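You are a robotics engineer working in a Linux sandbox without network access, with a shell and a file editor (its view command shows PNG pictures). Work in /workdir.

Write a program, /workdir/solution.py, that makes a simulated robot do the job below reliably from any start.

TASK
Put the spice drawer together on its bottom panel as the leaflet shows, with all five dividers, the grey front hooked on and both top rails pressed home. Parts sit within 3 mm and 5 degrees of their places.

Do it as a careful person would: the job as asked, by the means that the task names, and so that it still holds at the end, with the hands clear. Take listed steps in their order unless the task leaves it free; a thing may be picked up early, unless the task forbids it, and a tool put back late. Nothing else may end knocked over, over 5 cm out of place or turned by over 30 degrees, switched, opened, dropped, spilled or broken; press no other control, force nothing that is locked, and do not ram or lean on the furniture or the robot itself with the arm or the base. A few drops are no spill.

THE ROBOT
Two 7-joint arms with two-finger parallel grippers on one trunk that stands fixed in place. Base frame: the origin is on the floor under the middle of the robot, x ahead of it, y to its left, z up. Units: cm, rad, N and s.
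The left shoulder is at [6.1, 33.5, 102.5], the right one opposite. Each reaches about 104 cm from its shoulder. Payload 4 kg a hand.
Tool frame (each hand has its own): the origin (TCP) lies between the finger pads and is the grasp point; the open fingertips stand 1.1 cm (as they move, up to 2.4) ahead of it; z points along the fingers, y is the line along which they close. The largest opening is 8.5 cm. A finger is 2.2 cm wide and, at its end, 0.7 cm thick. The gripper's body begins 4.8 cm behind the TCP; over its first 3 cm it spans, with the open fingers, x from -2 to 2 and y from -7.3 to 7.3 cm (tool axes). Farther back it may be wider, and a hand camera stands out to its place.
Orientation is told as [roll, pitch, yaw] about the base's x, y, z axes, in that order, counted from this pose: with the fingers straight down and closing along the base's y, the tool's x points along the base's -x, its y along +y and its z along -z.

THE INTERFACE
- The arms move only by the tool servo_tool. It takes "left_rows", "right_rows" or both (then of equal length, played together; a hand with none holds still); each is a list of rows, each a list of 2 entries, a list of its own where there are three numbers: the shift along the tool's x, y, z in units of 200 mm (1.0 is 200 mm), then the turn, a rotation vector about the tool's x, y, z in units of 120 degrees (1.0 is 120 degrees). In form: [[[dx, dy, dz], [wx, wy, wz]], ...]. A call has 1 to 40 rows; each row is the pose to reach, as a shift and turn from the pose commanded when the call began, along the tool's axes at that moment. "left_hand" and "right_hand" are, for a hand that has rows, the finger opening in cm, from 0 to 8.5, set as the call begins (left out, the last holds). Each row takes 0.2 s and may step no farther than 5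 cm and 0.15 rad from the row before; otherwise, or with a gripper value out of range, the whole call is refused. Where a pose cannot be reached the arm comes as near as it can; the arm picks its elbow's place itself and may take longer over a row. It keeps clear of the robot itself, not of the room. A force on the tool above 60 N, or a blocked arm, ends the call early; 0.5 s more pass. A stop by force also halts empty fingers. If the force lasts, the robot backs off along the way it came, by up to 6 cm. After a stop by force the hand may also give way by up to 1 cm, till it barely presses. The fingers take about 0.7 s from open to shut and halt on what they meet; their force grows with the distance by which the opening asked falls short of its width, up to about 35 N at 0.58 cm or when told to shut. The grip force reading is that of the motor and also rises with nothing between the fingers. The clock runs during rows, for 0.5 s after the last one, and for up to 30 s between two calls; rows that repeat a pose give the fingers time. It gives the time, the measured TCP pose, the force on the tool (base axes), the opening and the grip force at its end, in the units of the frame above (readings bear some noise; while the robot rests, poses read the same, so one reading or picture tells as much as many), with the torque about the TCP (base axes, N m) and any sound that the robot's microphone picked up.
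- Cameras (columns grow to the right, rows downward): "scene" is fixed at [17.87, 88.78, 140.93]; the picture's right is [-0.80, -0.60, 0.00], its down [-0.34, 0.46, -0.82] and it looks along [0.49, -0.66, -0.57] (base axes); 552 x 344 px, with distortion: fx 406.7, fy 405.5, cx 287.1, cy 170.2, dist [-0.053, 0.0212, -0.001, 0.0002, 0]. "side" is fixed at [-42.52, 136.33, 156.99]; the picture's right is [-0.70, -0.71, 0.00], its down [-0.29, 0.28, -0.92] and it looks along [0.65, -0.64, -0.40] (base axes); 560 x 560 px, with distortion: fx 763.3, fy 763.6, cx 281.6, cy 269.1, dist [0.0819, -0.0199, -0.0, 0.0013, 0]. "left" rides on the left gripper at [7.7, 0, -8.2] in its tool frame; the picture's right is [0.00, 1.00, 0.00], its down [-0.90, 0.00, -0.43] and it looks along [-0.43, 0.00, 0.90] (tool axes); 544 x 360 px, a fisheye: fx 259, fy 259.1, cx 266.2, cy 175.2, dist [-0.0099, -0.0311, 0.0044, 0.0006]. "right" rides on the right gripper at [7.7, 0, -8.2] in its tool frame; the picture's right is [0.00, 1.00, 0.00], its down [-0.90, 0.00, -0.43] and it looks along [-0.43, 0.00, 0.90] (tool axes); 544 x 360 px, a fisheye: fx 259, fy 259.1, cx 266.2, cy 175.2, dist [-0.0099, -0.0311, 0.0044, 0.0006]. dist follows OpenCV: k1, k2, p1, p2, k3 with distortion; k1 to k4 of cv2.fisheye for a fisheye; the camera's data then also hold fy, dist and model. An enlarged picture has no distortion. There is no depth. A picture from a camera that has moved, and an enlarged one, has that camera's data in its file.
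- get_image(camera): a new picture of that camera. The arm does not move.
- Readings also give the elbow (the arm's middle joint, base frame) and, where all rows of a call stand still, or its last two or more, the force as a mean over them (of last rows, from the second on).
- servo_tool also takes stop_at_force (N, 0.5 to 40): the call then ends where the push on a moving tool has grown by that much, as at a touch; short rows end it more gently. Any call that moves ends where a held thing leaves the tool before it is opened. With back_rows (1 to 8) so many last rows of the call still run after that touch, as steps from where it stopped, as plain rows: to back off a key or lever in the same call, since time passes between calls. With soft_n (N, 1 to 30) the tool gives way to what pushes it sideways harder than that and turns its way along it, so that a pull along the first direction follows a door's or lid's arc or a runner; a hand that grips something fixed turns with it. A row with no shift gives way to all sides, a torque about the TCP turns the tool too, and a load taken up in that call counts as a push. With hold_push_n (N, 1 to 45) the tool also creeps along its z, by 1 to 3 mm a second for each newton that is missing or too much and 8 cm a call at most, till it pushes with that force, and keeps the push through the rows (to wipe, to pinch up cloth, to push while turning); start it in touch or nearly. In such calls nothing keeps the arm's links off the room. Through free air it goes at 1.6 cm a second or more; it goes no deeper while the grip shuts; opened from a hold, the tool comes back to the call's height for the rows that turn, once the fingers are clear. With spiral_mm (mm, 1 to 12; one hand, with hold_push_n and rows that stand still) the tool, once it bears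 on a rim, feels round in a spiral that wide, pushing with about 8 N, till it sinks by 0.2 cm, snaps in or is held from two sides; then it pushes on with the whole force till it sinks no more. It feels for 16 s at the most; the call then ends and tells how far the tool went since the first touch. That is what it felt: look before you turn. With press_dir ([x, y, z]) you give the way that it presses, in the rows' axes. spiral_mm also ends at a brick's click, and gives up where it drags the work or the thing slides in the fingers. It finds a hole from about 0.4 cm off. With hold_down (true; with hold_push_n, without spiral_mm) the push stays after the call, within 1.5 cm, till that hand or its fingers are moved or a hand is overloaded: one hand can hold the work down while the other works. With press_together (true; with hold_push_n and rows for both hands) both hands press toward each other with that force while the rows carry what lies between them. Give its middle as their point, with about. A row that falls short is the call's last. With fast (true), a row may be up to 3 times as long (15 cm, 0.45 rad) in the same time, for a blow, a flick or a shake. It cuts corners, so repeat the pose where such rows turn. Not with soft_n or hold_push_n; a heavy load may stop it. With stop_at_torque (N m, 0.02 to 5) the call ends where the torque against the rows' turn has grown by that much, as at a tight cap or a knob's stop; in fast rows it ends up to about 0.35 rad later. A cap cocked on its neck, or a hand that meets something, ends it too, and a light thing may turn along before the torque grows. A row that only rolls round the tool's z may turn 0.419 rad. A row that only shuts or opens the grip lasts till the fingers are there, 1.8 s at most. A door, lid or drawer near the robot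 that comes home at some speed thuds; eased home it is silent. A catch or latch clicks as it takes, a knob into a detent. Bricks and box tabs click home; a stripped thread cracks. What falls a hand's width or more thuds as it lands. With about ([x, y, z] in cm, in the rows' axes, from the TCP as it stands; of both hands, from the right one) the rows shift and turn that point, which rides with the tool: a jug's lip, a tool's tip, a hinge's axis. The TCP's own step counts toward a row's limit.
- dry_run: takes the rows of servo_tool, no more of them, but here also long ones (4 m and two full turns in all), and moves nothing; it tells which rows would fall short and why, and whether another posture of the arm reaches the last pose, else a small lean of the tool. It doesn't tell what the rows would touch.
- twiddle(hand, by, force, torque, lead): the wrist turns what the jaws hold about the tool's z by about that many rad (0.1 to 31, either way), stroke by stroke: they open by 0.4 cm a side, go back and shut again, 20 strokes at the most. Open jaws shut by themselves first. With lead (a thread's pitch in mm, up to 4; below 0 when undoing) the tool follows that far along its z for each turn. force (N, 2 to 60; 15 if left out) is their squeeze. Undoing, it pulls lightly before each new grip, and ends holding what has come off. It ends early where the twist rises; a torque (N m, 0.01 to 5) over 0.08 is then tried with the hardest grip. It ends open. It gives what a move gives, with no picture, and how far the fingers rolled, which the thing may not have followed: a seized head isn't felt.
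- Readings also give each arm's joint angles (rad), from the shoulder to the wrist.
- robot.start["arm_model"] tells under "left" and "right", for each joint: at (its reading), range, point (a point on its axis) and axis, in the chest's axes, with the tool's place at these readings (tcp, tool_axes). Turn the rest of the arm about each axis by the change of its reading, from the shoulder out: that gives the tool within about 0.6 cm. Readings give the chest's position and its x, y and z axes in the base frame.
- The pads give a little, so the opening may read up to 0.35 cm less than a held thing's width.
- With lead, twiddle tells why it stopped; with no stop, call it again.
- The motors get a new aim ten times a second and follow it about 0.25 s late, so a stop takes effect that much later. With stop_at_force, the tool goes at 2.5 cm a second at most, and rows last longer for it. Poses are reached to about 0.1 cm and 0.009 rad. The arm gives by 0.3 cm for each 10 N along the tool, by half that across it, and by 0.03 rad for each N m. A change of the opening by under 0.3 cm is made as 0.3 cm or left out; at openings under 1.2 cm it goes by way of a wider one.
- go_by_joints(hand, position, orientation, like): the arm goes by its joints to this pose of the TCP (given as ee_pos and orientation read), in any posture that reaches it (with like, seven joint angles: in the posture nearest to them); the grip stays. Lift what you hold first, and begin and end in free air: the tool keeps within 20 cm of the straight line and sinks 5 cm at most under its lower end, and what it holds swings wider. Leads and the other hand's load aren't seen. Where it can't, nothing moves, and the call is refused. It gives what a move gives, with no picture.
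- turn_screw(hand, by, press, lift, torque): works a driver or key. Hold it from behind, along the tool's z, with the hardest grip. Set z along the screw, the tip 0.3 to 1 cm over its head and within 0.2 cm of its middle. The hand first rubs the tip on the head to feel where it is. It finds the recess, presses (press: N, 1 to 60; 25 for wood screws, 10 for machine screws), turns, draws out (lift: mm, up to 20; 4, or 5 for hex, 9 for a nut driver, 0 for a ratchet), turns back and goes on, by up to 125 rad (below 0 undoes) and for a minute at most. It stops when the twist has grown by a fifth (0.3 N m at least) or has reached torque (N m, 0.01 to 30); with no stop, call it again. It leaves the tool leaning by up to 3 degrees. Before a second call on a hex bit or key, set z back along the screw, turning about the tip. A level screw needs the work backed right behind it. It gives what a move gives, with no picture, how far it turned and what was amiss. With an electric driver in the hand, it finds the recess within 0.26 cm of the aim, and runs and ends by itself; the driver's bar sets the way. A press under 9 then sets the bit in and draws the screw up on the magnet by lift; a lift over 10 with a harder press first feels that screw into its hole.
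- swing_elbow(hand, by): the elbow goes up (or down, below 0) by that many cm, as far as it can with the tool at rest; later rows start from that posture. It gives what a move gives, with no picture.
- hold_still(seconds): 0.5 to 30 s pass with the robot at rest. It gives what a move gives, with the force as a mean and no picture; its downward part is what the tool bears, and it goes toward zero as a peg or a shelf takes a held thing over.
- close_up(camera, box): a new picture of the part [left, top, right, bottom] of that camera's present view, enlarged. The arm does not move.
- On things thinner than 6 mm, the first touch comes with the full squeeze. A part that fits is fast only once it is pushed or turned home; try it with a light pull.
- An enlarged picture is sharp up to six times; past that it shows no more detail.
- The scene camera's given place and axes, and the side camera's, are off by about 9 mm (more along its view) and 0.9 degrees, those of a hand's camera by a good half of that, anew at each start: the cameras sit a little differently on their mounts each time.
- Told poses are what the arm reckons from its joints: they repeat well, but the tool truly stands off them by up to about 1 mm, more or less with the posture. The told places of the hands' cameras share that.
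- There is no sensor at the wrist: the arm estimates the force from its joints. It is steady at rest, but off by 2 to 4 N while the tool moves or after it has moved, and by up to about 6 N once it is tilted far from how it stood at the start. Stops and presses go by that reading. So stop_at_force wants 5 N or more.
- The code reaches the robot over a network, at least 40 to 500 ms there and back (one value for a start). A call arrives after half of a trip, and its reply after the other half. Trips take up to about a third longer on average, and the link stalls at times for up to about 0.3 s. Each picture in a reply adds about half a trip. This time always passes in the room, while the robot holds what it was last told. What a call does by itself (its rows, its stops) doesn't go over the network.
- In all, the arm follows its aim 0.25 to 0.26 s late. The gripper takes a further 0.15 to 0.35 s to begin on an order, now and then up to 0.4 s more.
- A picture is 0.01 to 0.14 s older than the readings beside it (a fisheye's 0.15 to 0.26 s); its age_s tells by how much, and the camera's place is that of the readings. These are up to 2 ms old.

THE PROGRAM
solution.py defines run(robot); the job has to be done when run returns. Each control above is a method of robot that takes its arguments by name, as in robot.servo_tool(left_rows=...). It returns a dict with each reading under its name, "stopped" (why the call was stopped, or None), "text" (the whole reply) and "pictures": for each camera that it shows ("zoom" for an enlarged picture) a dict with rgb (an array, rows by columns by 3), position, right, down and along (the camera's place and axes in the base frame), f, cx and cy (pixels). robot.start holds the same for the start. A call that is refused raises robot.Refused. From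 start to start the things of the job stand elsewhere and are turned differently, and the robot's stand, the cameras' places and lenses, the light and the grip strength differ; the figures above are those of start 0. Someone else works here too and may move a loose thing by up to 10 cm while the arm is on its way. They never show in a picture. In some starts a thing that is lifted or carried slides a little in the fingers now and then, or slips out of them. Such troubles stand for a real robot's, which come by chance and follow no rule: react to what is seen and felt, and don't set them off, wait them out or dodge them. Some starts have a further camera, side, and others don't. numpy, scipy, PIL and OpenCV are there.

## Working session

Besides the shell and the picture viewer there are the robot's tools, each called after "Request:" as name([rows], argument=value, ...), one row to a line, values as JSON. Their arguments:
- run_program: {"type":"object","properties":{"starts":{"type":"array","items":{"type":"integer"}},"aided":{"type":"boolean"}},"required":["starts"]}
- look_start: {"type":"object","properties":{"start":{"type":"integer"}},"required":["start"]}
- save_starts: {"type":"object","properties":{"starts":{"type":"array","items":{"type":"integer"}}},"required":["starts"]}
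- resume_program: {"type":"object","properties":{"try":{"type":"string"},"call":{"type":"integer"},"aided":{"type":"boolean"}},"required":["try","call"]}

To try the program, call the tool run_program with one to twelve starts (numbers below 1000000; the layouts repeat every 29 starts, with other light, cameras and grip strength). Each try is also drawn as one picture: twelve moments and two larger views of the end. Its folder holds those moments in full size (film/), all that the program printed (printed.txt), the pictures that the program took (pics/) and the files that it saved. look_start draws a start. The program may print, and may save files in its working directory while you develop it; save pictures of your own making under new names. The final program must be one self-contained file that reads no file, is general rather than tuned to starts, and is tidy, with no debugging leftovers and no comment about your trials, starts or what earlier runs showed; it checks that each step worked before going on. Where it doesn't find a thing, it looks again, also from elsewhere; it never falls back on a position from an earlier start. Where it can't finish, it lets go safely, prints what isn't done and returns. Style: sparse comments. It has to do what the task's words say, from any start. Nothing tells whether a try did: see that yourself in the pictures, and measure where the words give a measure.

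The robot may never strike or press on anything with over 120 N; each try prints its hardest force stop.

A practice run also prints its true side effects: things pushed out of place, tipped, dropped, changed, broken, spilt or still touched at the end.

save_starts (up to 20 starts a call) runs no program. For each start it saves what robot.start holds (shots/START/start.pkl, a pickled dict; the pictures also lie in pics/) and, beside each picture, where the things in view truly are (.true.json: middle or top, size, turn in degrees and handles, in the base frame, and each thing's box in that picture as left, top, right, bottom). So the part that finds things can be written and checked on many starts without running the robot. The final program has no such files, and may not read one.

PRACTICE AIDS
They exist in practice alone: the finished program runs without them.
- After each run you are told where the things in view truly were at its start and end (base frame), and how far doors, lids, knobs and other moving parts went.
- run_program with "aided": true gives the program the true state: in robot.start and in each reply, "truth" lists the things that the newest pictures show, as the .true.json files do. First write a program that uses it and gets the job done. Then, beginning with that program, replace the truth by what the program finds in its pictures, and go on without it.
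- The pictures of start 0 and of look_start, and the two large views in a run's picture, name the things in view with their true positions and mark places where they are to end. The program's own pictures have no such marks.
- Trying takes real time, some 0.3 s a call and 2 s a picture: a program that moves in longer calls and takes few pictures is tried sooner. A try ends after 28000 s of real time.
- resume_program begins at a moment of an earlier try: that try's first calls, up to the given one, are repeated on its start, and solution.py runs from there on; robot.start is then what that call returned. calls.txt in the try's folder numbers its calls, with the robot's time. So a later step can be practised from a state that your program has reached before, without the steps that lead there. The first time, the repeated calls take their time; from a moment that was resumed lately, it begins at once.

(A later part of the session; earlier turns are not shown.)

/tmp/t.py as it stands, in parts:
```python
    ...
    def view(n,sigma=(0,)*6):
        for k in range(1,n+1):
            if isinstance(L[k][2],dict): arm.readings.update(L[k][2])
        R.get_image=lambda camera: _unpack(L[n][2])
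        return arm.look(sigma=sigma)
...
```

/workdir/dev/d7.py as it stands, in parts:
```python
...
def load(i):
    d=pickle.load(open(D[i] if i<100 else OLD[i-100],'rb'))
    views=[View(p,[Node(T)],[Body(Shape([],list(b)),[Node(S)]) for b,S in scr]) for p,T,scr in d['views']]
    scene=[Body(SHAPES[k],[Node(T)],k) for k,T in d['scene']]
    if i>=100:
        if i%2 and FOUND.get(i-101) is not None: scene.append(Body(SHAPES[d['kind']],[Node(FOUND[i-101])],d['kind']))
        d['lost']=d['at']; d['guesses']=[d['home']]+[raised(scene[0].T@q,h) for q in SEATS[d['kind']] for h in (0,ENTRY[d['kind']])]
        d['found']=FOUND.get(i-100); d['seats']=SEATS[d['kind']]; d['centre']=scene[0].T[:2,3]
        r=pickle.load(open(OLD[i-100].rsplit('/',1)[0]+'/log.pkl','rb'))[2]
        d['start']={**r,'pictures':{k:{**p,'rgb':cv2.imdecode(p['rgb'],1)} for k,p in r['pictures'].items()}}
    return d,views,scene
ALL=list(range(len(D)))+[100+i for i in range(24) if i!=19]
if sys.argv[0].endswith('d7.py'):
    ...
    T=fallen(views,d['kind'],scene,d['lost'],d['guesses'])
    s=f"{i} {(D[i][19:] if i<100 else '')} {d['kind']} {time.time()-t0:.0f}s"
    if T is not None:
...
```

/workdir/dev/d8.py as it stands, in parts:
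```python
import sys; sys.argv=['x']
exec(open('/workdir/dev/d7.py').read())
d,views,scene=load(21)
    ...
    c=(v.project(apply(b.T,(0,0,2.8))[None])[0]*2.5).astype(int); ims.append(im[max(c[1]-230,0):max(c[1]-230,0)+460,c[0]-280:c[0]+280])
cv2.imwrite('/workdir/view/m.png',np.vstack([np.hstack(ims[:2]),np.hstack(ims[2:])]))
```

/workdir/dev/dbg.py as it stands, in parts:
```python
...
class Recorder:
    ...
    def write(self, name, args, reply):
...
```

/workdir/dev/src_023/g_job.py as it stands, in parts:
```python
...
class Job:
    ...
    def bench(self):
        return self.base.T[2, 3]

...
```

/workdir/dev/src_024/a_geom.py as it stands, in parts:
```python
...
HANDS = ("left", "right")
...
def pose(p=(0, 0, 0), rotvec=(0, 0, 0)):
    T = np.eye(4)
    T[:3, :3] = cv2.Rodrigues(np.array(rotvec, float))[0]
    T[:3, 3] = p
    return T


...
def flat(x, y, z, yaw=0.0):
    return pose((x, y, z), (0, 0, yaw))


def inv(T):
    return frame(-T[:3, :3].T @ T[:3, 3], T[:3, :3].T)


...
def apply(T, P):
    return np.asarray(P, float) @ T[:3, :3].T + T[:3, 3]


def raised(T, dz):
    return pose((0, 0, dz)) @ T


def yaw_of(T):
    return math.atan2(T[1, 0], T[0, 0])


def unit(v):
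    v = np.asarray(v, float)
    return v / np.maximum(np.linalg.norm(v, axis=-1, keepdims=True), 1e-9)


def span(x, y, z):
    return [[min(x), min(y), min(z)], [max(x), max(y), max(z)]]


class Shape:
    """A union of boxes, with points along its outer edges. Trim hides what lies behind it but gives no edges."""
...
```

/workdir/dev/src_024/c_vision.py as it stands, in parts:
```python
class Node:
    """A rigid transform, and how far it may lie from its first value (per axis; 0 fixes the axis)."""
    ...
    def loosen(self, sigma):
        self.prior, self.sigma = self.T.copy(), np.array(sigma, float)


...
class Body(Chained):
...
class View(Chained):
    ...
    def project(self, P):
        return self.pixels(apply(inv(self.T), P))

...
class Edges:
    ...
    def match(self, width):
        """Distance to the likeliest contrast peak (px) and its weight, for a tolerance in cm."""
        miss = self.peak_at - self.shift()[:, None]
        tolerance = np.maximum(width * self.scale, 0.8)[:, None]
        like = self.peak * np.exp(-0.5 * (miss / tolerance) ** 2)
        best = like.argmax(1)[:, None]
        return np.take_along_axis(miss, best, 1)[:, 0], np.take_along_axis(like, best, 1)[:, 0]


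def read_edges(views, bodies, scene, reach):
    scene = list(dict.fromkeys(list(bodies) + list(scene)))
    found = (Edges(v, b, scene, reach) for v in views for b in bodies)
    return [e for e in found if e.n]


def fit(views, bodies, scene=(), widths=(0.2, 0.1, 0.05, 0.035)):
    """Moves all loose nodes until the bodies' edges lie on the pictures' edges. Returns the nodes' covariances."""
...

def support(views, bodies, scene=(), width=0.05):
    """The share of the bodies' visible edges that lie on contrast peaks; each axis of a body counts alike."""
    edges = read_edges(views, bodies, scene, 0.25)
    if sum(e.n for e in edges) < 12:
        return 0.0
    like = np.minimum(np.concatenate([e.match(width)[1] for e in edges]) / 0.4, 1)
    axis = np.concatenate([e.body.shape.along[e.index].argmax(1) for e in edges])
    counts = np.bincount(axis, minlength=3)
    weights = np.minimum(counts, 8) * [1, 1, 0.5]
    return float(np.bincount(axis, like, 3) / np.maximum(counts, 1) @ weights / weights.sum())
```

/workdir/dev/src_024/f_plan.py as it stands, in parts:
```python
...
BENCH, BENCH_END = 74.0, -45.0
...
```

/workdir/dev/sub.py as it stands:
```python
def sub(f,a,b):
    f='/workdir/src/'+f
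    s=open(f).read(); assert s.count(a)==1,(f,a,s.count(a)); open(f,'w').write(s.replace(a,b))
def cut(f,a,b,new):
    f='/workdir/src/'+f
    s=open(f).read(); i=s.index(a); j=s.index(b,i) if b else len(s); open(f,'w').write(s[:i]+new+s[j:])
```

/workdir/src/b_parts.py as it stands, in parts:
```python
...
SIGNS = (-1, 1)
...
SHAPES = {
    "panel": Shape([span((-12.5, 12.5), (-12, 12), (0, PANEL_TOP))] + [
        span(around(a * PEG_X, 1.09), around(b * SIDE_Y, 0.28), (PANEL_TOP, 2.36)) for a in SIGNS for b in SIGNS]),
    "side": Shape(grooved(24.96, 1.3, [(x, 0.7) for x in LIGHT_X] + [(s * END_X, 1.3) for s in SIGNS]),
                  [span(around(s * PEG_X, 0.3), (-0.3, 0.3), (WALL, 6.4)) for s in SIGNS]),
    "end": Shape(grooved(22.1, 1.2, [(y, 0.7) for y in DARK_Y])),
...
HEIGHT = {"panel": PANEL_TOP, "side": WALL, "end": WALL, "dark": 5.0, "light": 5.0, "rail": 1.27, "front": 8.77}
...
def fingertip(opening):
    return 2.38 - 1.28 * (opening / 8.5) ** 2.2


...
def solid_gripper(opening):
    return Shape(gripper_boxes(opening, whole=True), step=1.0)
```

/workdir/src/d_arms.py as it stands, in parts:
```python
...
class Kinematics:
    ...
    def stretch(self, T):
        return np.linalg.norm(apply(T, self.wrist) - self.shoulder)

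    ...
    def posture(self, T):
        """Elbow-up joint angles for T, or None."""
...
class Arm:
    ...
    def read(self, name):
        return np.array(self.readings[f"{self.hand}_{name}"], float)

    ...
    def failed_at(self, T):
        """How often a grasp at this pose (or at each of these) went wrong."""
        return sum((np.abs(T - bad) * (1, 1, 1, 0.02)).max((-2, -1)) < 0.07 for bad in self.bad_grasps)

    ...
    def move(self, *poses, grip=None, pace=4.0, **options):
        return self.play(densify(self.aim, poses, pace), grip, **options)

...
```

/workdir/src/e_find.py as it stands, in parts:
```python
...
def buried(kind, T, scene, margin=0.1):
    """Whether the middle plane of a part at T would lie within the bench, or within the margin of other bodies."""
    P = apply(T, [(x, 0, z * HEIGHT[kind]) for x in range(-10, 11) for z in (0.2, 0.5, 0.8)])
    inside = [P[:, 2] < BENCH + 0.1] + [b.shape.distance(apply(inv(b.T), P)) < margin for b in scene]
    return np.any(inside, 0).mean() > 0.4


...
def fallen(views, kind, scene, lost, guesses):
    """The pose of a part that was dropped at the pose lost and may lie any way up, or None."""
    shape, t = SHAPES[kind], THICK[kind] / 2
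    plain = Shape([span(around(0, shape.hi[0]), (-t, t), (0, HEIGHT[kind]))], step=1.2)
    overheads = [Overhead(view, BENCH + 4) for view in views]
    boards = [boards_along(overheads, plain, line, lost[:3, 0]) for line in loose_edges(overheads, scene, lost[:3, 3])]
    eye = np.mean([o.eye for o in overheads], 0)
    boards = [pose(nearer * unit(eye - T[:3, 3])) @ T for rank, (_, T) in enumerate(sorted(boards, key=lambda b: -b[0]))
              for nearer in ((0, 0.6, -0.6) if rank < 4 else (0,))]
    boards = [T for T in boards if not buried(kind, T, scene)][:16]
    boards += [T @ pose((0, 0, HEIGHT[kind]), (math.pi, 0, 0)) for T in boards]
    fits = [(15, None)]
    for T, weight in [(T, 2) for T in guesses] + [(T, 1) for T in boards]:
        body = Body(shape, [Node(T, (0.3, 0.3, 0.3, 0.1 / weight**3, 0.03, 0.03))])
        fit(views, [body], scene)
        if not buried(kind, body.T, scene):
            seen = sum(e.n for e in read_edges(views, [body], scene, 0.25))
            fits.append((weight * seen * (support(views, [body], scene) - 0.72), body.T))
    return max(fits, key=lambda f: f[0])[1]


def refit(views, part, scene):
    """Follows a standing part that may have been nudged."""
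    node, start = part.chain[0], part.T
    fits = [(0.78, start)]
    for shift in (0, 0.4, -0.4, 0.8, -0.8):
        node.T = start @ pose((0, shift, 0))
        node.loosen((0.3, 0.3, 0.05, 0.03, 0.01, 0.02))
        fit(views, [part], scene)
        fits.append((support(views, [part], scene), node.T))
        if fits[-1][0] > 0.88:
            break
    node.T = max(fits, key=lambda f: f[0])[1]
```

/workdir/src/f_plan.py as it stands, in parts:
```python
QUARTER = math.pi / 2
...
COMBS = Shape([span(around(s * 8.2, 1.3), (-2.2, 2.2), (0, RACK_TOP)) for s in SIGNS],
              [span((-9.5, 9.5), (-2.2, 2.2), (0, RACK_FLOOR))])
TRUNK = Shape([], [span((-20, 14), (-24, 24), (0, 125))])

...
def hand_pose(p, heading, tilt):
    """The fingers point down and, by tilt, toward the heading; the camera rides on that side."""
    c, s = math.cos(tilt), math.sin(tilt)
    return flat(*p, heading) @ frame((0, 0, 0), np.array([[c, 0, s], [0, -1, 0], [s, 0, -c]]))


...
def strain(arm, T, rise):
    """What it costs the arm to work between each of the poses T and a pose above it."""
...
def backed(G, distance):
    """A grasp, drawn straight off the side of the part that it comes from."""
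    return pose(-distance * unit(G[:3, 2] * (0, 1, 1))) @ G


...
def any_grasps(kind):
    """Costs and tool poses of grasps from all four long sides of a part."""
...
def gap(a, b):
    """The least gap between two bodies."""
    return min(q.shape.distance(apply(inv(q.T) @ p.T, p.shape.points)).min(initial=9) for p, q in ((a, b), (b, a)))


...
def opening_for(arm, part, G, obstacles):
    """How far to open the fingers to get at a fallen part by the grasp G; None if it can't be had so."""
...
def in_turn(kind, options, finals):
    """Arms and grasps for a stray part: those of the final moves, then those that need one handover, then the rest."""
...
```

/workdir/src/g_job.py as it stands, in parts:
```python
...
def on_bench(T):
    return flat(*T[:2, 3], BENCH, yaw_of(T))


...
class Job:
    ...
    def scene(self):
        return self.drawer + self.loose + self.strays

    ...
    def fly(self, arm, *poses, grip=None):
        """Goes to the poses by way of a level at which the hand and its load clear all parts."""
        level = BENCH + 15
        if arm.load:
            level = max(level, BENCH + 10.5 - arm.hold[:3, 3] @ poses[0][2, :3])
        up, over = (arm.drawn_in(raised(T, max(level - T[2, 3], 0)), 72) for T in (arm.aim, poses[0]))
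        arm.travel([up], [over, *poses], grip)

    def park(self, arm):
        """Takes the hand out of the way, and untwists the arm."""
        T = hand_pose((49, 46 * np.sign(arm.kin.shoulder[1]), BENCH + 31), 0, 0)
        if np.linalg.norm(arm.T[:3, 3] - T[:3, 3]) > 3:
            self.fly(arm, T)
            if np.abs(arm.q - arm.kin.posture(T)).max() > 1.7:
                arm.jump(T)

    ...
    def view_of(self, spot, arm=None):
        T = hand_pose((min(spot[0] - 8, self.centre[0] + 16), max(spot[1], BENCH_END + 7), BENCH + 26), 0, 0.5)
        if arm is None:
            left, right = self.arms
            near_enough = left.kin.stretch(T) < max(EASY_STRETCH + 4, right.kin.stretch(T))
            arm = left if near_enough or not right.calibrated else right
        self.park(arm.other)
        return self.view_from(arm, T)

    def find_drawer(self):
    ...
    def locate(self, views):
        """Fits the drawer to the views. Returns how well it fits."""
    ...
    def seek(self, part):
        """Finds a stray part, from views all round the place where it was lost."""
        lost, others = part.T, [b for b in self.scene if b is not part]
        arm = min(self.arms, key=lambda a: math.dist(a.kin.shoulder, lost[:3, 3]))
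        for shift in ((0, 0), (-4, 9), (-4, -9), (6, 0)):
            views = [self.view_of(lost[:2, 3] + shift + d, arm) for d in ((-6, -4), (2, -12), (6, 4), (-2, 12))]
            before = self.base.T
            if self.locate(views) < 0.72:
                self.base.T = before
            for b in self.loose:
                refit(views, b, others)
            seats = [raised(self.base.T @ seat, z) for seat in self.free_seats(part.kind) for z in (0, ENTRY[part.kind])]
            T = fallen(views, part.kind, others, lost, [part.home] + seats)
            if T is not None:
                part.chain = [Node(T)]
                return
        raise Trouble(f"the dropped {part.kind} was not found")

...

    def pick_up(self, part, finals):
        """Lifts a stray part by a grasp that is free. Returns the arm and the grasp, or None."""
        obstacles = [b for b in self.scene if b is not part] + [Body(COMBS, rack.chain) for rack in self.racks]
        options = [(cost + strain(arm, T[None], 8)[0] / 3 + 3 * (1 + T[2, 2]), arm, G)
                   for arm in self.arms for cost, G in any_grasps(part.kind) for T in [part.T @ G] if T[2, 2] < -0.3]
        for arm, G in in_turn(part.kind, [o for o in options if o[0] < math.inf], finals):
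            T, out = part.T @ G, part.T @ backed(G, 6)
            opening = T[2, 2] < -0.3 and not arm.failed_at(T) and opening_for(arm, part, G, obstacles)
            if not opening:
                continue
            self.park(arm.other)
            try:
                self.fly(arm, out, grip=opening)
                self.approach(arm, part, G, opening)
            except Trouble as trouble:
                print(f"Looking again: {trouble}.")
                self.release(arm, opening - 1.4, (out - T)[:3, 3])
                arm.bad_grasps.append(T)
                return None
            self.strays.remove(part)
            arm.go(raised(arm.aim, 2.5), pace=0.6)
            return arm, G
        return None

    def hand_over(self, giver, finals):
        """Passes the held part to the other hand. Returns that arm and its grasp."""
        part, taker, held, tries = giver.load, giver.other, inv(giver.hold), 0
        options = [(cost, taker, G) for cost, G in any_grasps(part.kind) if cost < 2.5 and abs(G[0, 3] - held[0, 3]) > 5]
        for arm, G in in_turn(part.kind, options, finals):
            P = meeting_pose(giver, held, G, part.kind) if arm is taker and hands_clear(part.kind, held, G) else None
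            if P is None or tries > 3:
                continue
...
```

```bash
cd /workdir && python3 - <<'E'
exec(open('dev/sub.py').read())
sub('g_job.py','''            before = self.base.T
            if self.locate(views) < 0.72:
                self.base.T = before
            for b in self.loose:
''','''            nodes = [self.base] + [view.chain[0] for view in views]
            for node in nodes:
                node.loosen((0.12, 0.12, 0.12, 0.004, 0.004, 0.004))
            aligned = self.locate(views) > 0.72
            for node in nodes:
                node.T = node.T if aligned else node.prior
                node.loosen((0,) * 6)
            for b in self.loose:
''')
s=open('dev/d7.py').read()
s=s.replace("    return d,views,scene\n","""    base=Node(on_bench(scene[0].T),(0.5, 0.5, 0.05, 0.001, 0.001, 0.03)); B=scene[0].T; drawer=scene[:d['placed']+1]
    for b in drawer: b.chain=[base,Node(inv(B)@b.T)]
    for v in views: v.chain[0].loosen((0.12, 0.12, 0.12, 0.004, 0.004, 0.004))
    fit(views,drawer,scene,widths=(0.4, 0.2, 0.1, 0.05, 0.035)); d['sup']=support(views,drawer,scene)
    for n in [base]+[v.chain[0] for v in views]:
        n.T=n.T if d['sup']>0.72 else n.prior; n.loosen((0,)*6)
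    return d,views,scene
""").replace('{time.time()-t0:.0f}s"','{time.time()-t0:.0f}s base {d[\'sup\']:.2f}"')
open('dev/d7.py','w').write(s)
E
(python3 dev/d7.py 0 > /tmp/a.txt & python3 dev/d7.py 1 > /tmp/b.txt; wait); sort -n /tmp/a.txt /tmp/b.txt | cut -c1-120
```

```text
0 026_start140_192.pkl end 9s base 0.93 err [-0.01  0.1   0.02] tilt 7/7 sup 0.95
1 026_start140_65.pkl side 10s base 0.92 err [0.08 0.05 0.07] tilt 90/90 sup 0.84
2 026_start141_268.pkl light 8s base 0.83 err [-0.05  0.04  0.03] tilt 89/90 sup 0.92
3 026_start142_177.pkl end 8s base 0.91 err [ 0.02  0.14 -0.  ] tilt 131/129 sup 0.88
4 026_start143_63.pkl side 13s base 0.91 err [ 0.06  0.01 -0.04] tilt 0/0 sup 0.95
5 027_start142_166.pkl end 9s base 0.89 err [0.04 0.   0.02] tilt 0/0 sup 0.96
6 027_start142_225.pkl dark 9s base 0.87 err [-0.06  0.01  0.05] tilt 0/0 sup 0.86
7 027_start142_320.pkl light 9s base 0.86 err [0.03 0.09 0.11] tilt 113/116 sup 0.87
8 027_start142_368.pkl light 9s base 0.85 err [-0.02  0.07  0.15] tilt 110/112 sup 0.87
9 027_start143_361.pkl dark 9s base 0.82 err [-0.01  0.11 -0.08] tilt 94/90 sup 0.93
10 027_start143_76.pkl side 13s base 0.73 err [0.07 0.82 0.21] tilt 76/106 sup 0.84
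11 027_start144_197.pkl end 8s base 0.89 err [-0.04 -0.1  -0.05] tilt 0/0 sup 0.84
12 027_start144_220.pkl dark 9s base 0.83 err [-0.04 -0.   -0.1 ] tilt 35/35 sup 0.87
13 027_start144_266.pkl dark 9s base 0.88 err [-0.   -0.03 -0.07] tilt 34/35 sup 0.87
14 027_start145_100.pkl side 9s base 0.94 err [-0.05  0.03  0.1 ] tilt 90/90 sup 0.95
15 027_start146_140.pkl end 9s base 0.95 err [ 0.11  0.02 -0.02] tilt 16/16 sup 0.95
16 027_start146_202.pkl end 8s base 0.91 err [ 0.14  0.   -0.02] tilt 22/22 sup 0.94
17 027_start146_324.pkl dark 8s base 0.86 err [ 0.06  0.   -0.  ] tilt 0/0 sup 0.92
18 027_start147_221.pkl dark 8s base 0.89 err [ 0.   -0.05 -0.03] tilt 0/0 sup 0.92
19 027_start147_288.pkl light 8s base 0.79 err [ 0.15 -0.06  0.12] tilt 90/90 sup 0.90
20 027_start147_399.pkl light 9s base 0.79 err [ 0.12 -0.    0.14] tilt 90/91 sup 0.94
21 027_start148_102.pkl side 7s base 0.88 err [0.12 0.12 0.12] tilt 91/90 sup 0.85
22 027_start149_115.pkl side 11s base 0.93 err [-0.02  0.06 -0.  ] tilt 0/0 sup 0.94
23 027_start149_170.pkl end 10s base 0.91 err [ 0.01 -0.02  0.01] tilt 0/0 sup 0.95
24 027_start149_444.pkl front 15s base 0.88 err [-0.02  0.06 -0.2 ] tilt 61/61 sup 0.92
25 027_start149_54.pkl side 9s base 0.88 err [0.03 0.05 0.06] tilt 0/0 sup 0.96
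100  end 9s base 0.92 err [0.07 0.08 0.05] tilt 0/0 sup 0.96
101  end 7s base 0.90 err [0.05 0.01 0.03] tilt 22/22 sup 0.94
102  dark 7s base 0.90 err [0.05 0.   0.05] tilt 91/90 sup 0.96
103  dark 9s base 0.83 err [ 0.08  0.12 -0.09] tilt 49/51 sup 0.94
104  side 11s base 0.71 err [-0.03 -0.13 -0.  ] tilt 1/0 sup 0.96
105  side 11s base 0.95 err [-0.03 -0.07  0.02] tilt 27/27 sup 0.89
106  end 9s base 0.94 err [ 0.01 -0.02  0.01] tilt 0/0 sup 0.98
107  end 10s base 0.87 err [ 0.05 -0.05  0.  ] tilt 0/0 sup 0.88
108  end 8s base 0.88 err [ 0.01 -0.01  0.1 ] tilt 90/90 sup 0.86
109  end 9s base 0.74
110  dark 10s base 0.82 err [0.11 0.04 0.02] tilt 80/81 sup 0.86
111  dark 8s base 0.85 err [0.14 0.04 0.02] tilt 98/97 sup 0.94
112  dark 9s base 0.89 err [ 0.11  0.08 -0.04] tilt 17/17 sup 0.91
113  dark 9s base 0.83 err [0.08 0.1  0.1 ] tilt 88/90 sup 0.98
114  side 14s base 0.83 err [-0.09 -0.02 -0.  ] tilt 84/83 sup 0.80
115  side 9s base 0.69 err [-0.14  0.06  0.07] tilt 90/89 sup 0.86
116  light 11s base 0.81 err [ 0.02 -0.03 -0.  ] tilt 59/59 sup 0.85
117  light 10s base 0.84 err [-0.06  2.22  2.26] tilt 90/0 sup 0.85
118  end 8s base 0.88 err [0.03 0.03 0.04] tilt 90/90 sup 0.83
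120  light 11s base 0.86 err [0.04 0.04 0.04] tilt 92/90 sup 0.93
121  light 10s base 0.79 err [0.06 0.09 0.07] tilt 91/91 sup 0.92
122  light 10s base 0.91 err [0.05 0.04 0.16] tilt 95/90 sup 0.99
123  light 10s base 0.89 err [ 0.02 -0.02  0.07] tilt 2/2 sup 0.95
```

```bash
cd /workdir && python3 - <<'E'
exec(open('dev/sub.py').read())
cut('e_find.py','''    boards = [T for T in boards if not buried(kind, T, scene)][:16]''','def refit(','''    boards = [T for T in boards if not buried(kind, T, scene)][:16]
    fits = [(15, None)]
    for start, weight in [(T, 2) for T in guesses] + [(T, 1) for T in boards]:
        ways_up = [start, start @ pose((0, 0, HEIGHT[kind]), (math.pi, 0, 0))][:3 - weight]
        scores, evidence = [], []
        for T in ways_up:
            body = Body(shape, [Node(T, (0.3, 0.3, 0.3, 0.1 / weight**3, 0.03, 0.03))])
            fit(views, [body], scene)
            if not buried(kind, body.T, scene):
                like = np.concatenate([[]] + [e.likeness() for e in read_edges(views, [body], scene, 0.25)])
                scores.append(weight * len(like) * (support(views, [body], scene) - 0.72))
                evidence.append(((like - 0.4).sum(), body.T))
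        if scores:
            fits.append((max(scores), max(evidence, key=lambda e: e[0])[1]))
    return max(fits, key=lambda f: f[0])[1]


''')
sub('c_vision.py','''        return np.take_along_axis(miss, best, 1)[:, 0], np.take_along_axis(like, best, 1)[:, 0]
''','''        return np.take_along_axis(miss, best, 1)[:, 0], np.take_along_axis(like, best, 1)[:, 0]

    def likeness(self):
        """How surely each point lies on an edge of the picture, from 0 to 1."""
        return np.minimum(self.match(0.05)[1] / 0.4, 1)
''')
sub('c_vision.py','def support(views, bodies, scene=(), width=0.05):','def support(views, bodies, scene=()):')
sub('c_vision.py','like = np.minimum(np.concatenate([e.match(width)[1] for e in edges]) / 0.4, 1)','like = np.concatenate([e.likeness() for e in edges])')
E
grep -n "support(.*width\|support(.*, 0\.[0-9]*)" src/*.py
(python3 dev/d7.py 0 > /tmp/a2.txt & python3 dev/d7.py 1 > /tmp/b2.txt; wait); sort -n /tmp/a.txt /tmp/b.txt | sed 's/ [0-9]*s base/ base/' > /tmp/o1; sort -n /tmp/a2.txt /tmp/b2.txt | sed 's/ [0-9]*s base/ base/' > /tmp/o2; diff /tmp/o1 /tmp/o2
```

```text
11c11
< 10 027_start143_76.pkl side base 0.73 err [0.07 0.82 0.21] tilt 76/106 sup 0.84
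---
> 10 027_start143_76.pkl side base 0.73 err [0.03 0.04 0.08] tilt 104/106 sup 0.78
44c44
< 117  light base 0.84 err [-0.06  2.22  2.26] tilt 90/0 sup 0.85
---
> 117  light base 0.84 err [-0.06  2.28  2.48] tilt 84/0 sup 0.78
```

```bash
cd /workdir && python3 - <<'E'
import json,glob,collections
seen={}
for f in sorted(glob.glob('shots/*/pics/*.true.json')):
    s=int(f.split('/')[1].replace('start',''))
    d=json.load(open(f)); d=d if isinstance(d,list) else d.get('things',d)
    for t in d:
        if t['name'] in('drawer leaflet','drawer bottom'): seen.setdefault(s,{})[t['name']]=t
for s in sorted(seen)[:40]:
    v=seen[s]
    if len(v)==2:
        a,b=v['drawer leaflet'],v['drawer bottom']; k='centre' if 'centre' in a else 'middle'
        print(s,[round(x-y,1) for x,y in zip(a[k],b[k])],b[k],a.get('size'),a.get('yaw'),a.get('tilt'),a.get('foot_top_z'))
E
```

```text
8 [27.3, -6.4, 12.1] [58.8, 17.1, 75.2] [42.0, 19.3, 26.5] -91.0 0 [74.0, 100.5]
9 [33.6, -3.8, 12.1] [60.1, 27.1, 75.2] [42.0, 19.3, 26.5] -86.0 0 [74.0, 100.5]
20 [28.1, -5.4, 12.1] [58.9, 8.2, 75.2] [42.0, 19.3, 26.5] -85.0 0 [74.0, 100.5]
21 [33.0, -2.4, 12.1] [55.2, 13.9, 75.2] [42.0, 19.3, 26.5] -90.0 0 [74.0, 100.5]
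26 [28.3, -3.9, 12.1] [57.9, 29.8, 75.2] [42.0, 19.3, 26.5] -82.0 0 [74.0, 100.5]
```

```bash
cd /workdir && python3 - <<'E'
exec(open('dev/sub.py').read())
sub('f_plan.py','''TRUNK = Shape(''','''# Counted from where the panel lay at first: the leaflet, and the x between which a part may be pushed about.
LEAFLET = Shape([], [span((17.5 + 0.7 * z, 45), (-27, 21), (0, z + 4)) for z in range(0, 25, 4)])
PUSH_RANGE = (-24, 17)
TRUNK = Shape(''')
open('src/f_plan.py','a').write('''

def free_grasps(arms, part, obstacles, finals=()):
    """The arms, grasps and openings by which a stray part can be had, best first."""
    options = [(cost + strain(arm, T[None], 8)[0] / 3 + 3 * (1 + T[2, 2]), arm, G)
               for arm in arms for cost, G in any_grasps(part.kind) for T in [part.T @ G] if T[2, 2] < -0.3]
    for arm, G in in_turn(part.kind, [o for o in options if o[0] < math.inf], finals):
        T = part.T @ G
        opening = T[2, 2] < -0.3 and not arm.failed_at(T) and opening_for(arm, part, G, obstacles)
        if opening:
            yield arm, G, opening


def shoves(arms, part, obstacles, centre):
    """Pushes on an end of a stray part that would bring it to where a grasp is free: arm, first pose and shift."""
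    half, near = part.shape.hi[0], [b for b in obstacles if np.linalg.norm((b.T - part.T)[:2, 3]) < 45]

    def swept(shape, T, shift):
        return [Body(shape, [Node(pose(t * shift) @ T)], part.kind) for t in np.linspace(0, 1, 7)]

    for distance, s in itertools.product((4, 7, 10), SIGNS):
        way = s * unit(part.T[:3, 0] * (1, 1, 0))
        path = swept(part.shape, part.T, distance * way)
        lead = path[-1].T[0, 3] + half * way[0] - centre[0]
        if not PUSH_RANGE[0] < lead < PUSH_RANGE[1] or any(gap(p, b) < min(gap(part, b), 0) - 0.2 for p in path for b in near):
            continue
        if next(free_grasps(arms, path[-1], near), None) is None:
            continue
        for height, turn, arm in itertools.product((0.5, 0.75, 0.25, 0.9), (QUARTER, -QUARTER), arms):
            tip = apply(part.T, (-s * half, 0, height * HEIGHT[part.kind])) - 1.7 * way
            T = hand_pose((*tip[:2], max(tip[2] - 0.6, BENCH + 0.15) + fingertip(0)), yaw_of(part.T) + turn, 0)
            shift = (distance + 0.9) * way
            hands = swept(solid_gripper(0), T, shift) + swept(solid_gripper(0), T, np.array((0, 0, 6)))
            if not arm.failed_at(T) and all(arm.kin.posture(P) is not None for P in (T, raised(T, 8), pose(shift) @ T)):
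                if all(gap(hand, b) > 0.05 for hand in hands for b in near):
                    yield arm, T, shift
''')
cut('g_job.py','    def pick_up(self, part, finals):','''            self.park(arm.other)
            try:
                self.fly(arm, out''','''    def pick_up(self, part, finals):
        """Lifts a stray part by a grasp that is free, or else pushes it clear. Returns the arm and the grasp, or None."""
        obstacles = [b for b in self.scene if b is not part] + [Body(COMBS, rack.chain) for rack in self.racks]
        obstacles.append(Body(LEAFLET, [Node(flat(*self.centre, BENCH))]))
        for arm, G, opening in free_grasps(self.arms, part, obstacles, finals):
            T, out = part.T @ G, part.T @ backed(G, 6)
''')
sub('g_job.py','''            return arm, G
        return None

    def hand_over''','''            return arm, G
        for arm, T, shift in itertools.islice(shoves(self.arms, part, obstacles, self.centre), 1):
            self.park(arm.other)
            self.fly(arm, raised(T, 6), grip=0)
            if arm.move(T, pace=0.5, stop_at_force=6) or arm.move(pose(shift) @ T, pace=0.5, stop_at_force=7):
                arm.bad_grasps.append(T)
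            arm.move(pose(-0.5 * unit(shift)) @ arm.aim, pose((0, 0, 6) - 0.5 * unit(shift)) @ arm.aim, pace=2)
        return None

    def hand_over''')
E
cat > dev/d9.py <<'E'
import sys; a=sys.argv[1:]; sys.argv=['x']
exec(open('/workdir/dev/d7.py').read())
for i in map(int,a) if a else ALL:
    d,views,scene=load(i); kind=d['kind']; t0=time.time()
    if d['found'] is None: continue
    class R: start=d['start']
    rd=dict(R.start); arms=[Arm(R,h,rd) for h in HANDS]; arms[0].other,arms[1].other=arms[::-1]
    part=Body(SHAPES[kind],[Node(d['found'])],kind)
    obstacles=scene+[Body(COMBS,[Node(T)]) for T in d['racks']]+[Body(LEAFLET,[Node(flat(*d['centre'],BENCH))])]
    g=next(free_grasps(arms,part,obstacles),None)
    s=f"{i} {kind} {part.T[:3,3].round(0)} x {part.T[:3,0].round(1)} up {part.T[:3,2].round(1)}: "
    if g: s+=f"{g[0].hand} p{g[1][:3,3].round(1)} z{g[1][:3,2].round(1)} o{g[2]:.1f}"
    else:
        g=next(shoves(arms,part,obstacles,d['centre']),None)
        s+=f"SHOVE {g[0].hand} at {g[1][:3,3]} by {g[2]}" if g else 'STUCK'
    print(s,f'{time.time()-t0:.0f}s',flush=True)
E
python3 dev/d9.py $(seq 0 25) > /tmp/a.txt & python3 dev/d9.py $(seq 100 118) 120 121 122 123 > /tmp/b.txt; wait; cat /tmp/a.txt /tmp/b.txt
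```

```text
0 end [76. 31. 75.] x [-1.   0.2  0.1] up [ 0.1 -0.   1. ]: left p[ 3.9 -0.   5.9] z[-0.3  0.  -1. ] o2.8 0s
1 side [74. 24. 76.] x [1.  0.1 0. ] up [ 0.1 -1.  -0. ]: left p[-3.2  1.4  2.8] z[ 0. -1.  0.] o7.2 0s
2 light [70. 11. 81.] x [-0.1  1.   0.1] up [1.  0.1 0. ]: left p[7.  1.4 2.5] z[-0.3 -1.   0. ] o6.6 0s
3 end [57. 47. 78.] x [ 1.  -0.1 -0. ] up [-0.1 -0.8 -0.6]: left p[ 0.  -0.  -0.1] z[0. 0. 1.] o2.2 0s
4 side [71. 48. 76.] x [-1. -0.  0.] up [ 0. -0.  1.]: left p[3.2 0.  6.9] z[ 0.  0. -1.] o2.9 0s
5 end [55. 50. 76.] x [ 1.   0.3 -0. ] up [ 0. -0.  1.]: left p[0.  0.  5.7] z[ 0.  0. -1.] o2.8 0s
6 dark [57. 26. 75.] x [ 1.  -0.1 -0. ] up [0. 0. 1.]: left p[0.  0.  5.1] z[ 0.  0. -1.] o2.2 0s
7 light [56. 13. 76.] x [-1.   0.1 -0. ] up [ 0.1  0.9 -0.3]: SHOVE left at [69.09 13.73 77.13] by [-10.8    1.48  -0.  ] 1s
8 light [56. 13. 76.] x [-1.   0.1  0. ] up [ 0.1  0.9 -0.4]: SHOVE left at [69.01 13.81 77.  ] by [-7.83  1.07  0.  ] 1s
9 dark [65. 13. 78.] x [1.  0.  0.3] up [-0.   1.  -0.1]: left p[ 0.  -0.6  2.5] z[ 0.  1. -0.] o6.6 0s
10 side [72. 27. 76.] x [ 1.  -0.1  0. ] up [0.1 1.  0.2]: left p[ 0.  -1.4  2.8] z[ 0.  1. -0.] o7.2 0s
11 end [55. 35. 75.] x [-0.3 -1.   0. ] up [-0.  0.  1.]: left p[0.  0.  5.7] z[ 0.  0. -1.] o2.8 0s
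12 dark [65. 16. 74.] x [-1.   0.2 -0. ] up [0.1 0.6 0.8]: SHOVE left at [53.5  18.98 77.91] by [ 4.84 -0.76  0.  ] 0s
13 dark [66. 16. 74.] x [-1.   0.2  0. ] up [0.1 0.5 0.8]: SHOVE left at [53.53 18.95 77.9 ] by [ 4.84 -0.76 -0.  ] 0s
14 side [65. 25. 75.] x [-1. -0.  0.] up [-0.  1. -0.]: STUCK 0s
15 end [61. 18. 78.] x [ 0.2  0.9 -0.3] up [0.  0.3 1. ]: left p[0.  0.  5.7] z[ 0.  0. -1.] o2.8 0s
16 end [62. 21. 78.] x [0.3 0.9 0.3] up [ 0.2 -0.3  0.9]: left p[0.  0.  5.7] z[ 0.  0. -1.] o2.8 0s
17 dark [64. -3. 75.] x [ 1.  0. -0.] up [ 0. -0.  1.]: right p[0.  0.  5.1] z[ 0.  0. -1.] o2.2 0s
18 dark [ 57. -19.  75.] x [-1.  0.  0.] up [ 0. -0.  1.]: right p[0.  0.  5.1] z[ 0.  0. -1.] o2.2 0s
19 light [62.  1. 81.] x [-0.7  0.7 -0. ] up [ 0.7  0.7 -0. ]: left p[ 3.2 -0.   2.5] z[ 0. -1.  0.] o6.6 0s
20 light [63.  4. 81.] x [-0.5  0.8 -0. ] up [ 0.8  0.5 -0. ]: left p[3.2 1.2 2.5] z[ 0. -1.  0.] o6.6 0s
22 side [62. 48. 75.] x [-1.   0.3  0. ] up [-0. -0.  1.]: left p[0.  0.  5.7] z[ 0.  0. -1.] o2.9 0s
23 end [59. 35. 75.] x [-1.   0.3 -0. ] up [-0. -0.  1.]: left p[0.  0.  5.7] z[ 0.  0. -1.] o2.8 0s
24 front [67. 65. 75.] x [-1.  -0.3 -0. ] up [-0.3  0.8  0.5]: left p[ 1.4 -0.   9. ] z[-0.6  0.  -0.8] o3.4 0s
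25 side [63. 22. 75.] x [ 1.  -0.1 -0. ] up [-0. -0.  1.]: left p[0.  0.  5.7] z[ 0.  0. -1.] o2.9 0s
100 end [72. 29. 74.] x [-0.9  0.4  0. ] up [ 0. -0.  1.]: left p[0.  0.  5.7] z[ 0.  0. -1.] o2.8 0s
101 end [59. 20. 79.] x [ 0.3 -0.9 -0.4] up [ 0.1 -0.4  0.9]: left p[0.  0.  5.7] z[ 0.  0. -1.] o2.8 0s
102 dark [63. 23. 78.] x [ 0.9 -0.2  0.3] up [ 0.2  1.  -0. ]: left p[3.2 0.  2.5] z[ 0.  1. -0.] o6.0 0s
103 dark [64. -3. 76.] x [ 1.  0. -0.] up [-0.   0.8  0.6]: STUCK 1s
104 side [66. -2. 75.] x [ 1.   0.1 -0. ] up [-0.  0.  1.]: right p[-3.2  0.   5.7] z[ 0.  0. -1.] o2.9 0s
105 side [64. 31. 77.] x [-1.   0.1  0. ] up [-0.  -0.5  0.9]: left p[0.  0.  7.5] z[ 0.  0. -1.] o2.9 0s
106 end [72. 42. 74.] x [ 1. -0.  0.] up [-0.  0.  1.]: left p[-3.2  0.   5.7] z[ 0.  0. -1.] o2.8 0s
107 end [65. 39. 75.] x [-1.   0.1  0. ] up [ 0. -0.  1.]: left p[0.  0.  5.7] z[ 0.  0. -1.] o2.8 0s
108 end [61. 25. 79.] x [ 0.9 -0.1  0.3] up [-0.1 -1.  -0. ]: left p[0.  0.2 2.8] z[ 0. -1.  0.] o7.2 0s
109 end [59. 26. 77.] x [-1.   0.1  0.1] up [0.1 0.  1. ]: left p[0.  0.  5.7] z[ 0.  0. -1.] o2.8 0s
110 dark [61. -2. 80.] x [-0.9 -0.3 -0.1] up [-0.3  0.9  0.2]: right p[ 3.2 -0.   2.5] z[ 0. -1.  0.] o6.6 0s
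111 dark [59. 12. 79.] x [-0.5 -0.8  0.3] up [-0.8  0.5 -0.1]: left p[ 0.  -0.   2.5] z[ 0. -1.  0.] o6.6 0s
112 dark [58. 25. 78.] x [-0.3  0.9 -0.3] up [-0.1  0.3  1. ]: left p[0.  0.  5.1] z[ 0.  0. -1.] o2.2 0s
113 dark [61.  3. 77.] x [-1.   0.1  0. ] up [0.1 1.  0. ]: STUCK 1s
114 side [65. 32. 75.] x [-1.   0.2 -0.1] up [-0.2 -1.   0.1]: left p[ 9.8 -1.4  2.8] z[ 0.  1. -0.] o7.2 0s
115 side [57. 11. 76.] x [ 0.3 -0.9 -0.1] up [0.9 0.3 0. ]: left p[ 0.  -0.8  2.8] z[ 0.  1. -0.] o7.2 0s
116 light [68.  2. 76.] x [ 1.  -0.1  0. ] up [0.1 0.9 0.5]: STUCK 0s
117 light [66. 29. 79.] x [ 1. -0. -0.] up [-0.  -0.9  0.4]: right p[-6.4  0.   6.3] z[ 0.  0. -1.] o2.2 0s
118 end [53.  6. 76.] x [-0.9  0.4 -0. ] up [ 0.4  0.9 -0. ]: left p[0.  1.4 2.8] z[ 0. -1.  0.] o7.2 0s
120 light [70. 12. 75.] x [-1.  0. -0.] up [-0.  -0.1  1. ]: STUCK 1s
121 light [65. 28. 81.] x [-0.4  0.9 -0. ] up [ 0.9  0.4 -0. ]: left p[-3.2 -0.   2.5] z[ 0. -1.  0.] o6.6 0s
122 light [57. 11. 77.] x [-1.   0.1  0. ] up [-0.1 -1.  -0. ]: STUCK 3s
123 light [58. 28. 80.] x [-0.3 -1.   0. ] up [-0.  0.  1.]: left p[0.  0.  5.1] z[ 0.  0. -1.] o2.2 0s
```

```bash
cd /workdir && python3 - <<'E'
exec(open('dev/sub.py').read())
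sub('f_plan.py','''# Counted from where the panel lay at first: the leaflet, and the x between which a part may be pushed about.''','''# Counted from where the panel lay at first: the leaflet, and the least x at which a part lies safely on the bench.''')
sub('f_plan.py','PUSH_RANGE = (-24, 17)','BRINK = -14.5')
sub('f_plan.py','''        lead = path[-1].T[0, 3] + half * way[0] - centre[0]
        if not PUSH_RANGE[0] < lead < PUSH_RANGE[1] or any(gap(p, b) < min(gap(part, b), 0) - 0.2 for p in path for b in near):
''','''        if path[-1].T[0, 3] < centre[0] + BRINK or any(gap(p, b) < min(gap(part, b), 0) - 0.2 for p in path for b in near):
''')
sub('f_plan.py','itertools.product((4, 7, 10), SIGNS)','itertools.product((4, 6, 8, 10), SIGNS)')
E
python3 dev/d9.py 7 8 12 14 103 113 116 120 122
cat > dev/d10.py <<'E'
import sys; a=sys.argv[1:]; sys.argv=['x']
exec(open('/workdir/dev/d7.py').read())
ims=[]
for i in map(int,a):
    d,views,scene=load(i); T=d['found']
    for v in views[:2]:
        im=cv2.resize(v.rgb[:,:,::-1].astype(np.uint8),None,fx=2,fy=2,interpolation=cv2.INTER_CUBIC)
        for e in read_edges([v],[Body(SHAPES[d['kind']],[Node(T)])],scene,0.25):
            for uv in e.uv: cv2.circle(im,tuple((uv*2+.5).round().astype(int)),1,(0,255,0),-1)
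        c=(v.project(T[:3,3][None])[0]*2).astype(int); y=max(c[1]-200,0); im=im[y:y+400,c[0]-140:c[0]+140].copy(); cv2.putText(im,str(i),(5,18),0,0.6,(0,255,255),2); ims.append(im)
ims+=[ims[0]*0]*(-len(ims)%5)
cv2.imwrite('/workdir/view/m.png',np.vstack([np.hstack(ims[r:r+5]) for r in range(0,len(ims),5)]))
E
python3 dev/d10.py 103 113 116 120 122
```

```text
7 light [56. 13. 76.] x [-1.   0.1 -0. ] up [ 0.1  0.9 -0.3]: SHOVE left at [43.82 17.19 76.98] by [ 6.84 -0.94  0.  ] 0s
8 light [56. 13. 76.] x [-1.   0.1  0. ] up [ 0.1  0.9 -0.4]: SHOVE left at [69.01 13.81 77.  ] by [-6.84  0.93  0.  ] 1s
12 dark [65. 16. 74.] x [-1.   0.2 -0. ] up [0.1 0.6 0.8]: SHOVE left at [53.5  18.98 77.91] by [ 4.84 -0.76  0.  ] 0s
14 side [65. 25. 75.] x [-1. -0.  0.] up [-0.  1. -0.]: STUCK 1s
103 dark [64. -3. 76.] x [ 1.  0. -0.] up [-0.   0.8  0.6]: STUCK 2s
113 dark [61.  3. 77.] x [-1.   0.1  0. ] up [0.1 1.  0. ]: STUCK 2s
116 light [68.  2. 76.] x [ 1.  -0.1  0. ] up [0.1 0.9 0.5]: STUCK 1s
120 light [70. 12. 75.] x [-1.  0. -0.] up [-0.  -0.1  1. ]: STUCK 1s
122 light [57. 11. 77.] x [-1.   0.1  0. ] up [-0.1 -1.  -0. ]: STUCK 3s
```

View /workdir/view/m.png

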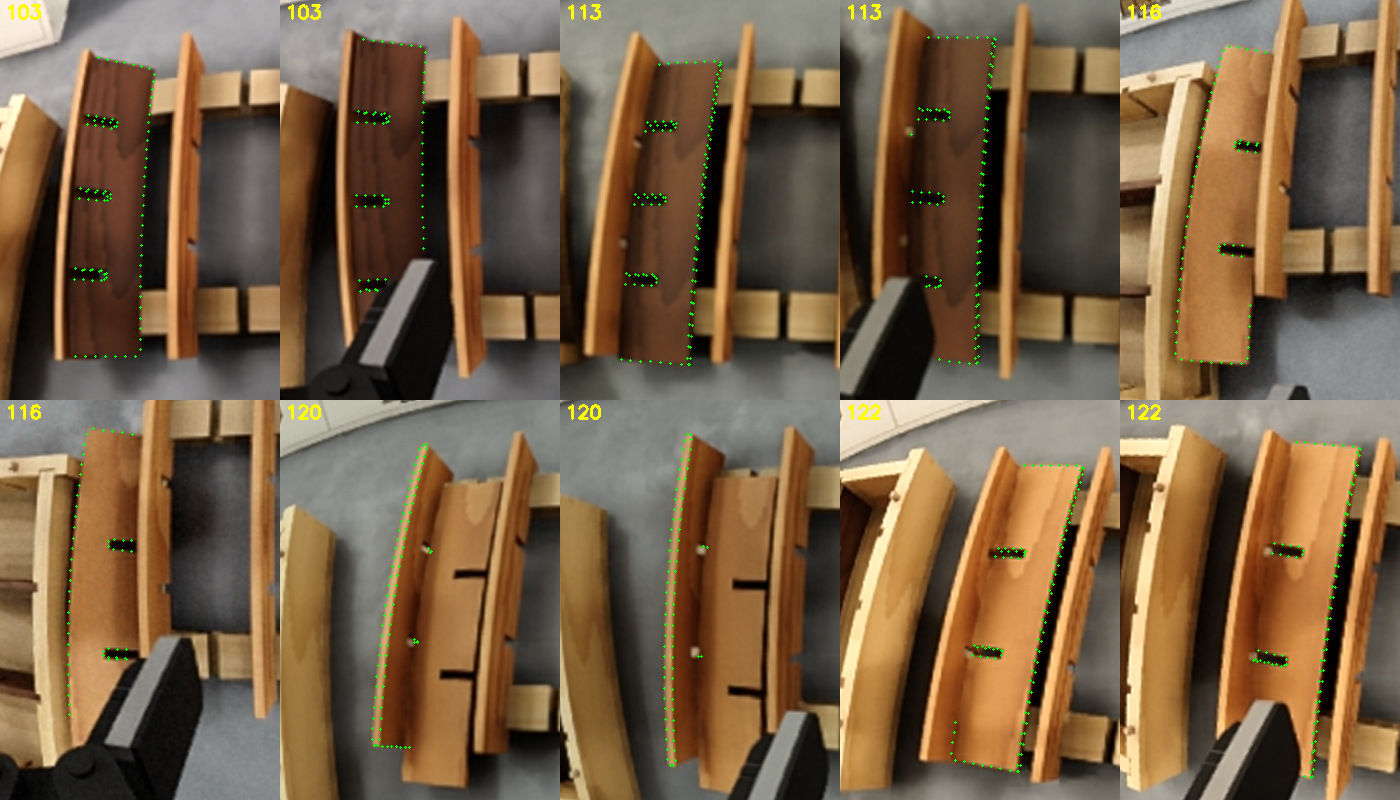

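```bash
cd /workdir && python3 - <<'E'
exec(open('dev/sub.py').read())
sub('f_plan.py','''        for height, turn, arm in itertools.product((0.5, 0.75, 0.25, 0.9), (QUARTER, -QUARTER), arms):
            tip = apply(part.T, (-s * half, 0, height * HEIGHT[part.kind])) - 1.7 * way
            T = hand_pose((*tip[:2], max(tip[2] - 0.6, BENCH + 0.15) + fingertip(0)), yaw_of(part.T) + turn, 0)
''','''        for depth, height, turn, arm in itertools.product((0.6, 0.15), (0.5, 0.75, 0.25), (QUARTER, -QUARTER), arms):
            tip = apply(part.T, (-s * half, 0, height * HEIGHT[part.kind])) - 1.7 * way
            T = hand_pose((*tip[:2], max(tip[2] - depth, BENCH + 0.15) + fingertip(0)), yaw_of(part.T) + turn, 0)
''')
E
cat > dev/d11.py <<'E'
import sys; a=sys.argv[1:]; sys.argv=['x']
exec(open('/workdir/dev/d7.py').read())
for i in map(int,a):
    d,views,scene=load(i); kind=d['kind']
    class R: start=d['start']
    rd=dict(R.start); arms=[Arm(R,h,rd) for h in HANDS]; arms[0].other,arms[1].other=arms[::-1]
    part=Body(SHAPES[kind],[Node(d['found'])],kind)
    obstacles=scene+[Body(COMBS,[Node(T)],'comb') for T in d['racks']]+[Body(LEAFLET,[Node(flat(*d['centre'],BENCH))],'leaf')]
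    print(i,d['centre'],part.T[:3,3],[(b.kind,round(gap(part,b),2)) for b in obstacles if gap(part,b)<1])
    for dist,s in itertools.product((4,6,8),SIGNS):
        way=s*unit(part.T[:3,0]*(1,1,0)); p=Body(part.shape,[Node(pose(dist*way)@part.T)],kind)
        T = hand_pose((*(apply(part.T, (-s * part.shape.hi[0], 0, 0.5 * HEIGHT[part.kind])) - 1.7 * way)[:2], apply(part.T,(0,0,2.5))[2]-0.15+fingertip(0)), yaw_of(part.T) + QUARTER, 0)
        h=Body(solid_gripper(0),[Node(pose(dist*way)@T)])
        print('  ',dist,way,[(b.kind,round(gap(p,b),2)) for b in obstacles if gap(p,b)<0],next(free_grasps(arms,p,obstacles),None) is not None,[(b.kind,round(gap(h,b),2)) for b in obstacles if gap(h,b)<0.1],[round(a.kin.stretch(T)) for a in arms])
E
python3 dev/d9.py 103 113 116 122;  python3 dev/d11.py 14 103 113
```

```text
103 dark [64. -3. 76.] x [ 1.  0. -0.] up [-0.   0.8  0.6]: STUCK 2s
113 dark [61.  3. 77.] x [-1.   0.1  0. ] up [0.1 1.  0. ]: STUCK 2s
116 light [68.  2. 76.] x [ 1.  -0.1  0. ] up [0.1 0.9 0.5]: STUCK 1s
122 light [57. 11. 77.] x [-1.   0.1  0. ] up [-0.1 -1.  -0. ]: SHOVE left at [44.35 10.23 78.85] by [ 4.85 -0.67 -0.  ] 2s
14 [71.05 12.53] [65.12 24.9  74.76] [('panel', np.float64(0.15)), ('comb', np.float64(0.75))]
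   4 [ 1.    0.02 -0.  ] [] False [] [46, 75]
   4 [-1.   -0.02  0.  ] [] True [] [74, 95]
   6 [ 1.    0.02 -0.  ] [] False [] [46, 75]
   6 [-1.   -0.02  0.  ] [] True [] [74, 95]
   8 [ 1.    0.02 -0.  ] [('comb', np.float64(-0.01))] False [] [46, 75]
   8 [-1.   -0.02  0.  ] [] True [] [74, 95]
103 [61.45 19.74] [64.17 -2.8  76.1 ] [('light', np.float64(-0.3)), ('comb', np.float64(-0.35)), ('comb', np.float64(0.7))]
   4 [-1.   -0.03  0.  ] [('light', np.float64(-0.3)), ('comb', np.float64(-0.31))] True [] [79, 78]
   4 [ 1.    0.03 -0.  ] [('light', np.float64(-0.3)), ('comb', np.float64(-0.34))] False [] [58, 56]
   6 [-1.   -0.03  0.  ] [('light', np.float64(-0.29)), ('comb', np.float64(-0.32))] True [] [79, 78]
   6 [ 1.    0.03 -0.  ] [('light', np.float64(-0.3)), ('comb', np.float64(-0.33)), ('leaf', np.float64(-1.86))] False [] [58, 56]
   8 [-1.   -0.03  0.  ] [('light', np.float64(-0.29)), ('comb', np.float64(-0.32))] True [] [79, 78]
   8 [ 1.    0.03 -0.  ] [('light', np.float64(-0.3)), ('comb', np.float64(-0.32)), ('leaf', np.float64(-1.97))] False [] [58, 56]
113 [60.36 27.16] [61.47  3.49 76.58] [('light', np.float64(-0.3)), ('comb', np.float64(0.01)), ('comb', np.float64(0.05)), ('comb', np.float64(0.03))]
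   4 [ 1.   -0.05 -0.  ] [('light', np.float64(-0.27))] False [] [51, 59]
   4 [-1.    0.05  0.  ] [('light', np.float64(-0.3))] True [] [74, 78]
   6 [ 1.   -0.05 -0.  ] [('light', np.float64(-0.25)), ('leaf', np.float64(-0.49))] False [] [51, 59]
   6 [-1.    0.05  0.  ] [('light', np.float64(-0.3))] True [] [74, 78]
   8 [ 1.   -0.05 -0.  ] [('light', np.float64(-0.22)), ('leaf', np.float64(-1.77))] True [] [51, 59]
   8 [-1.    0.05  0.  ] [('light', np.float64(-0.3))] True [] [74, 78]
```

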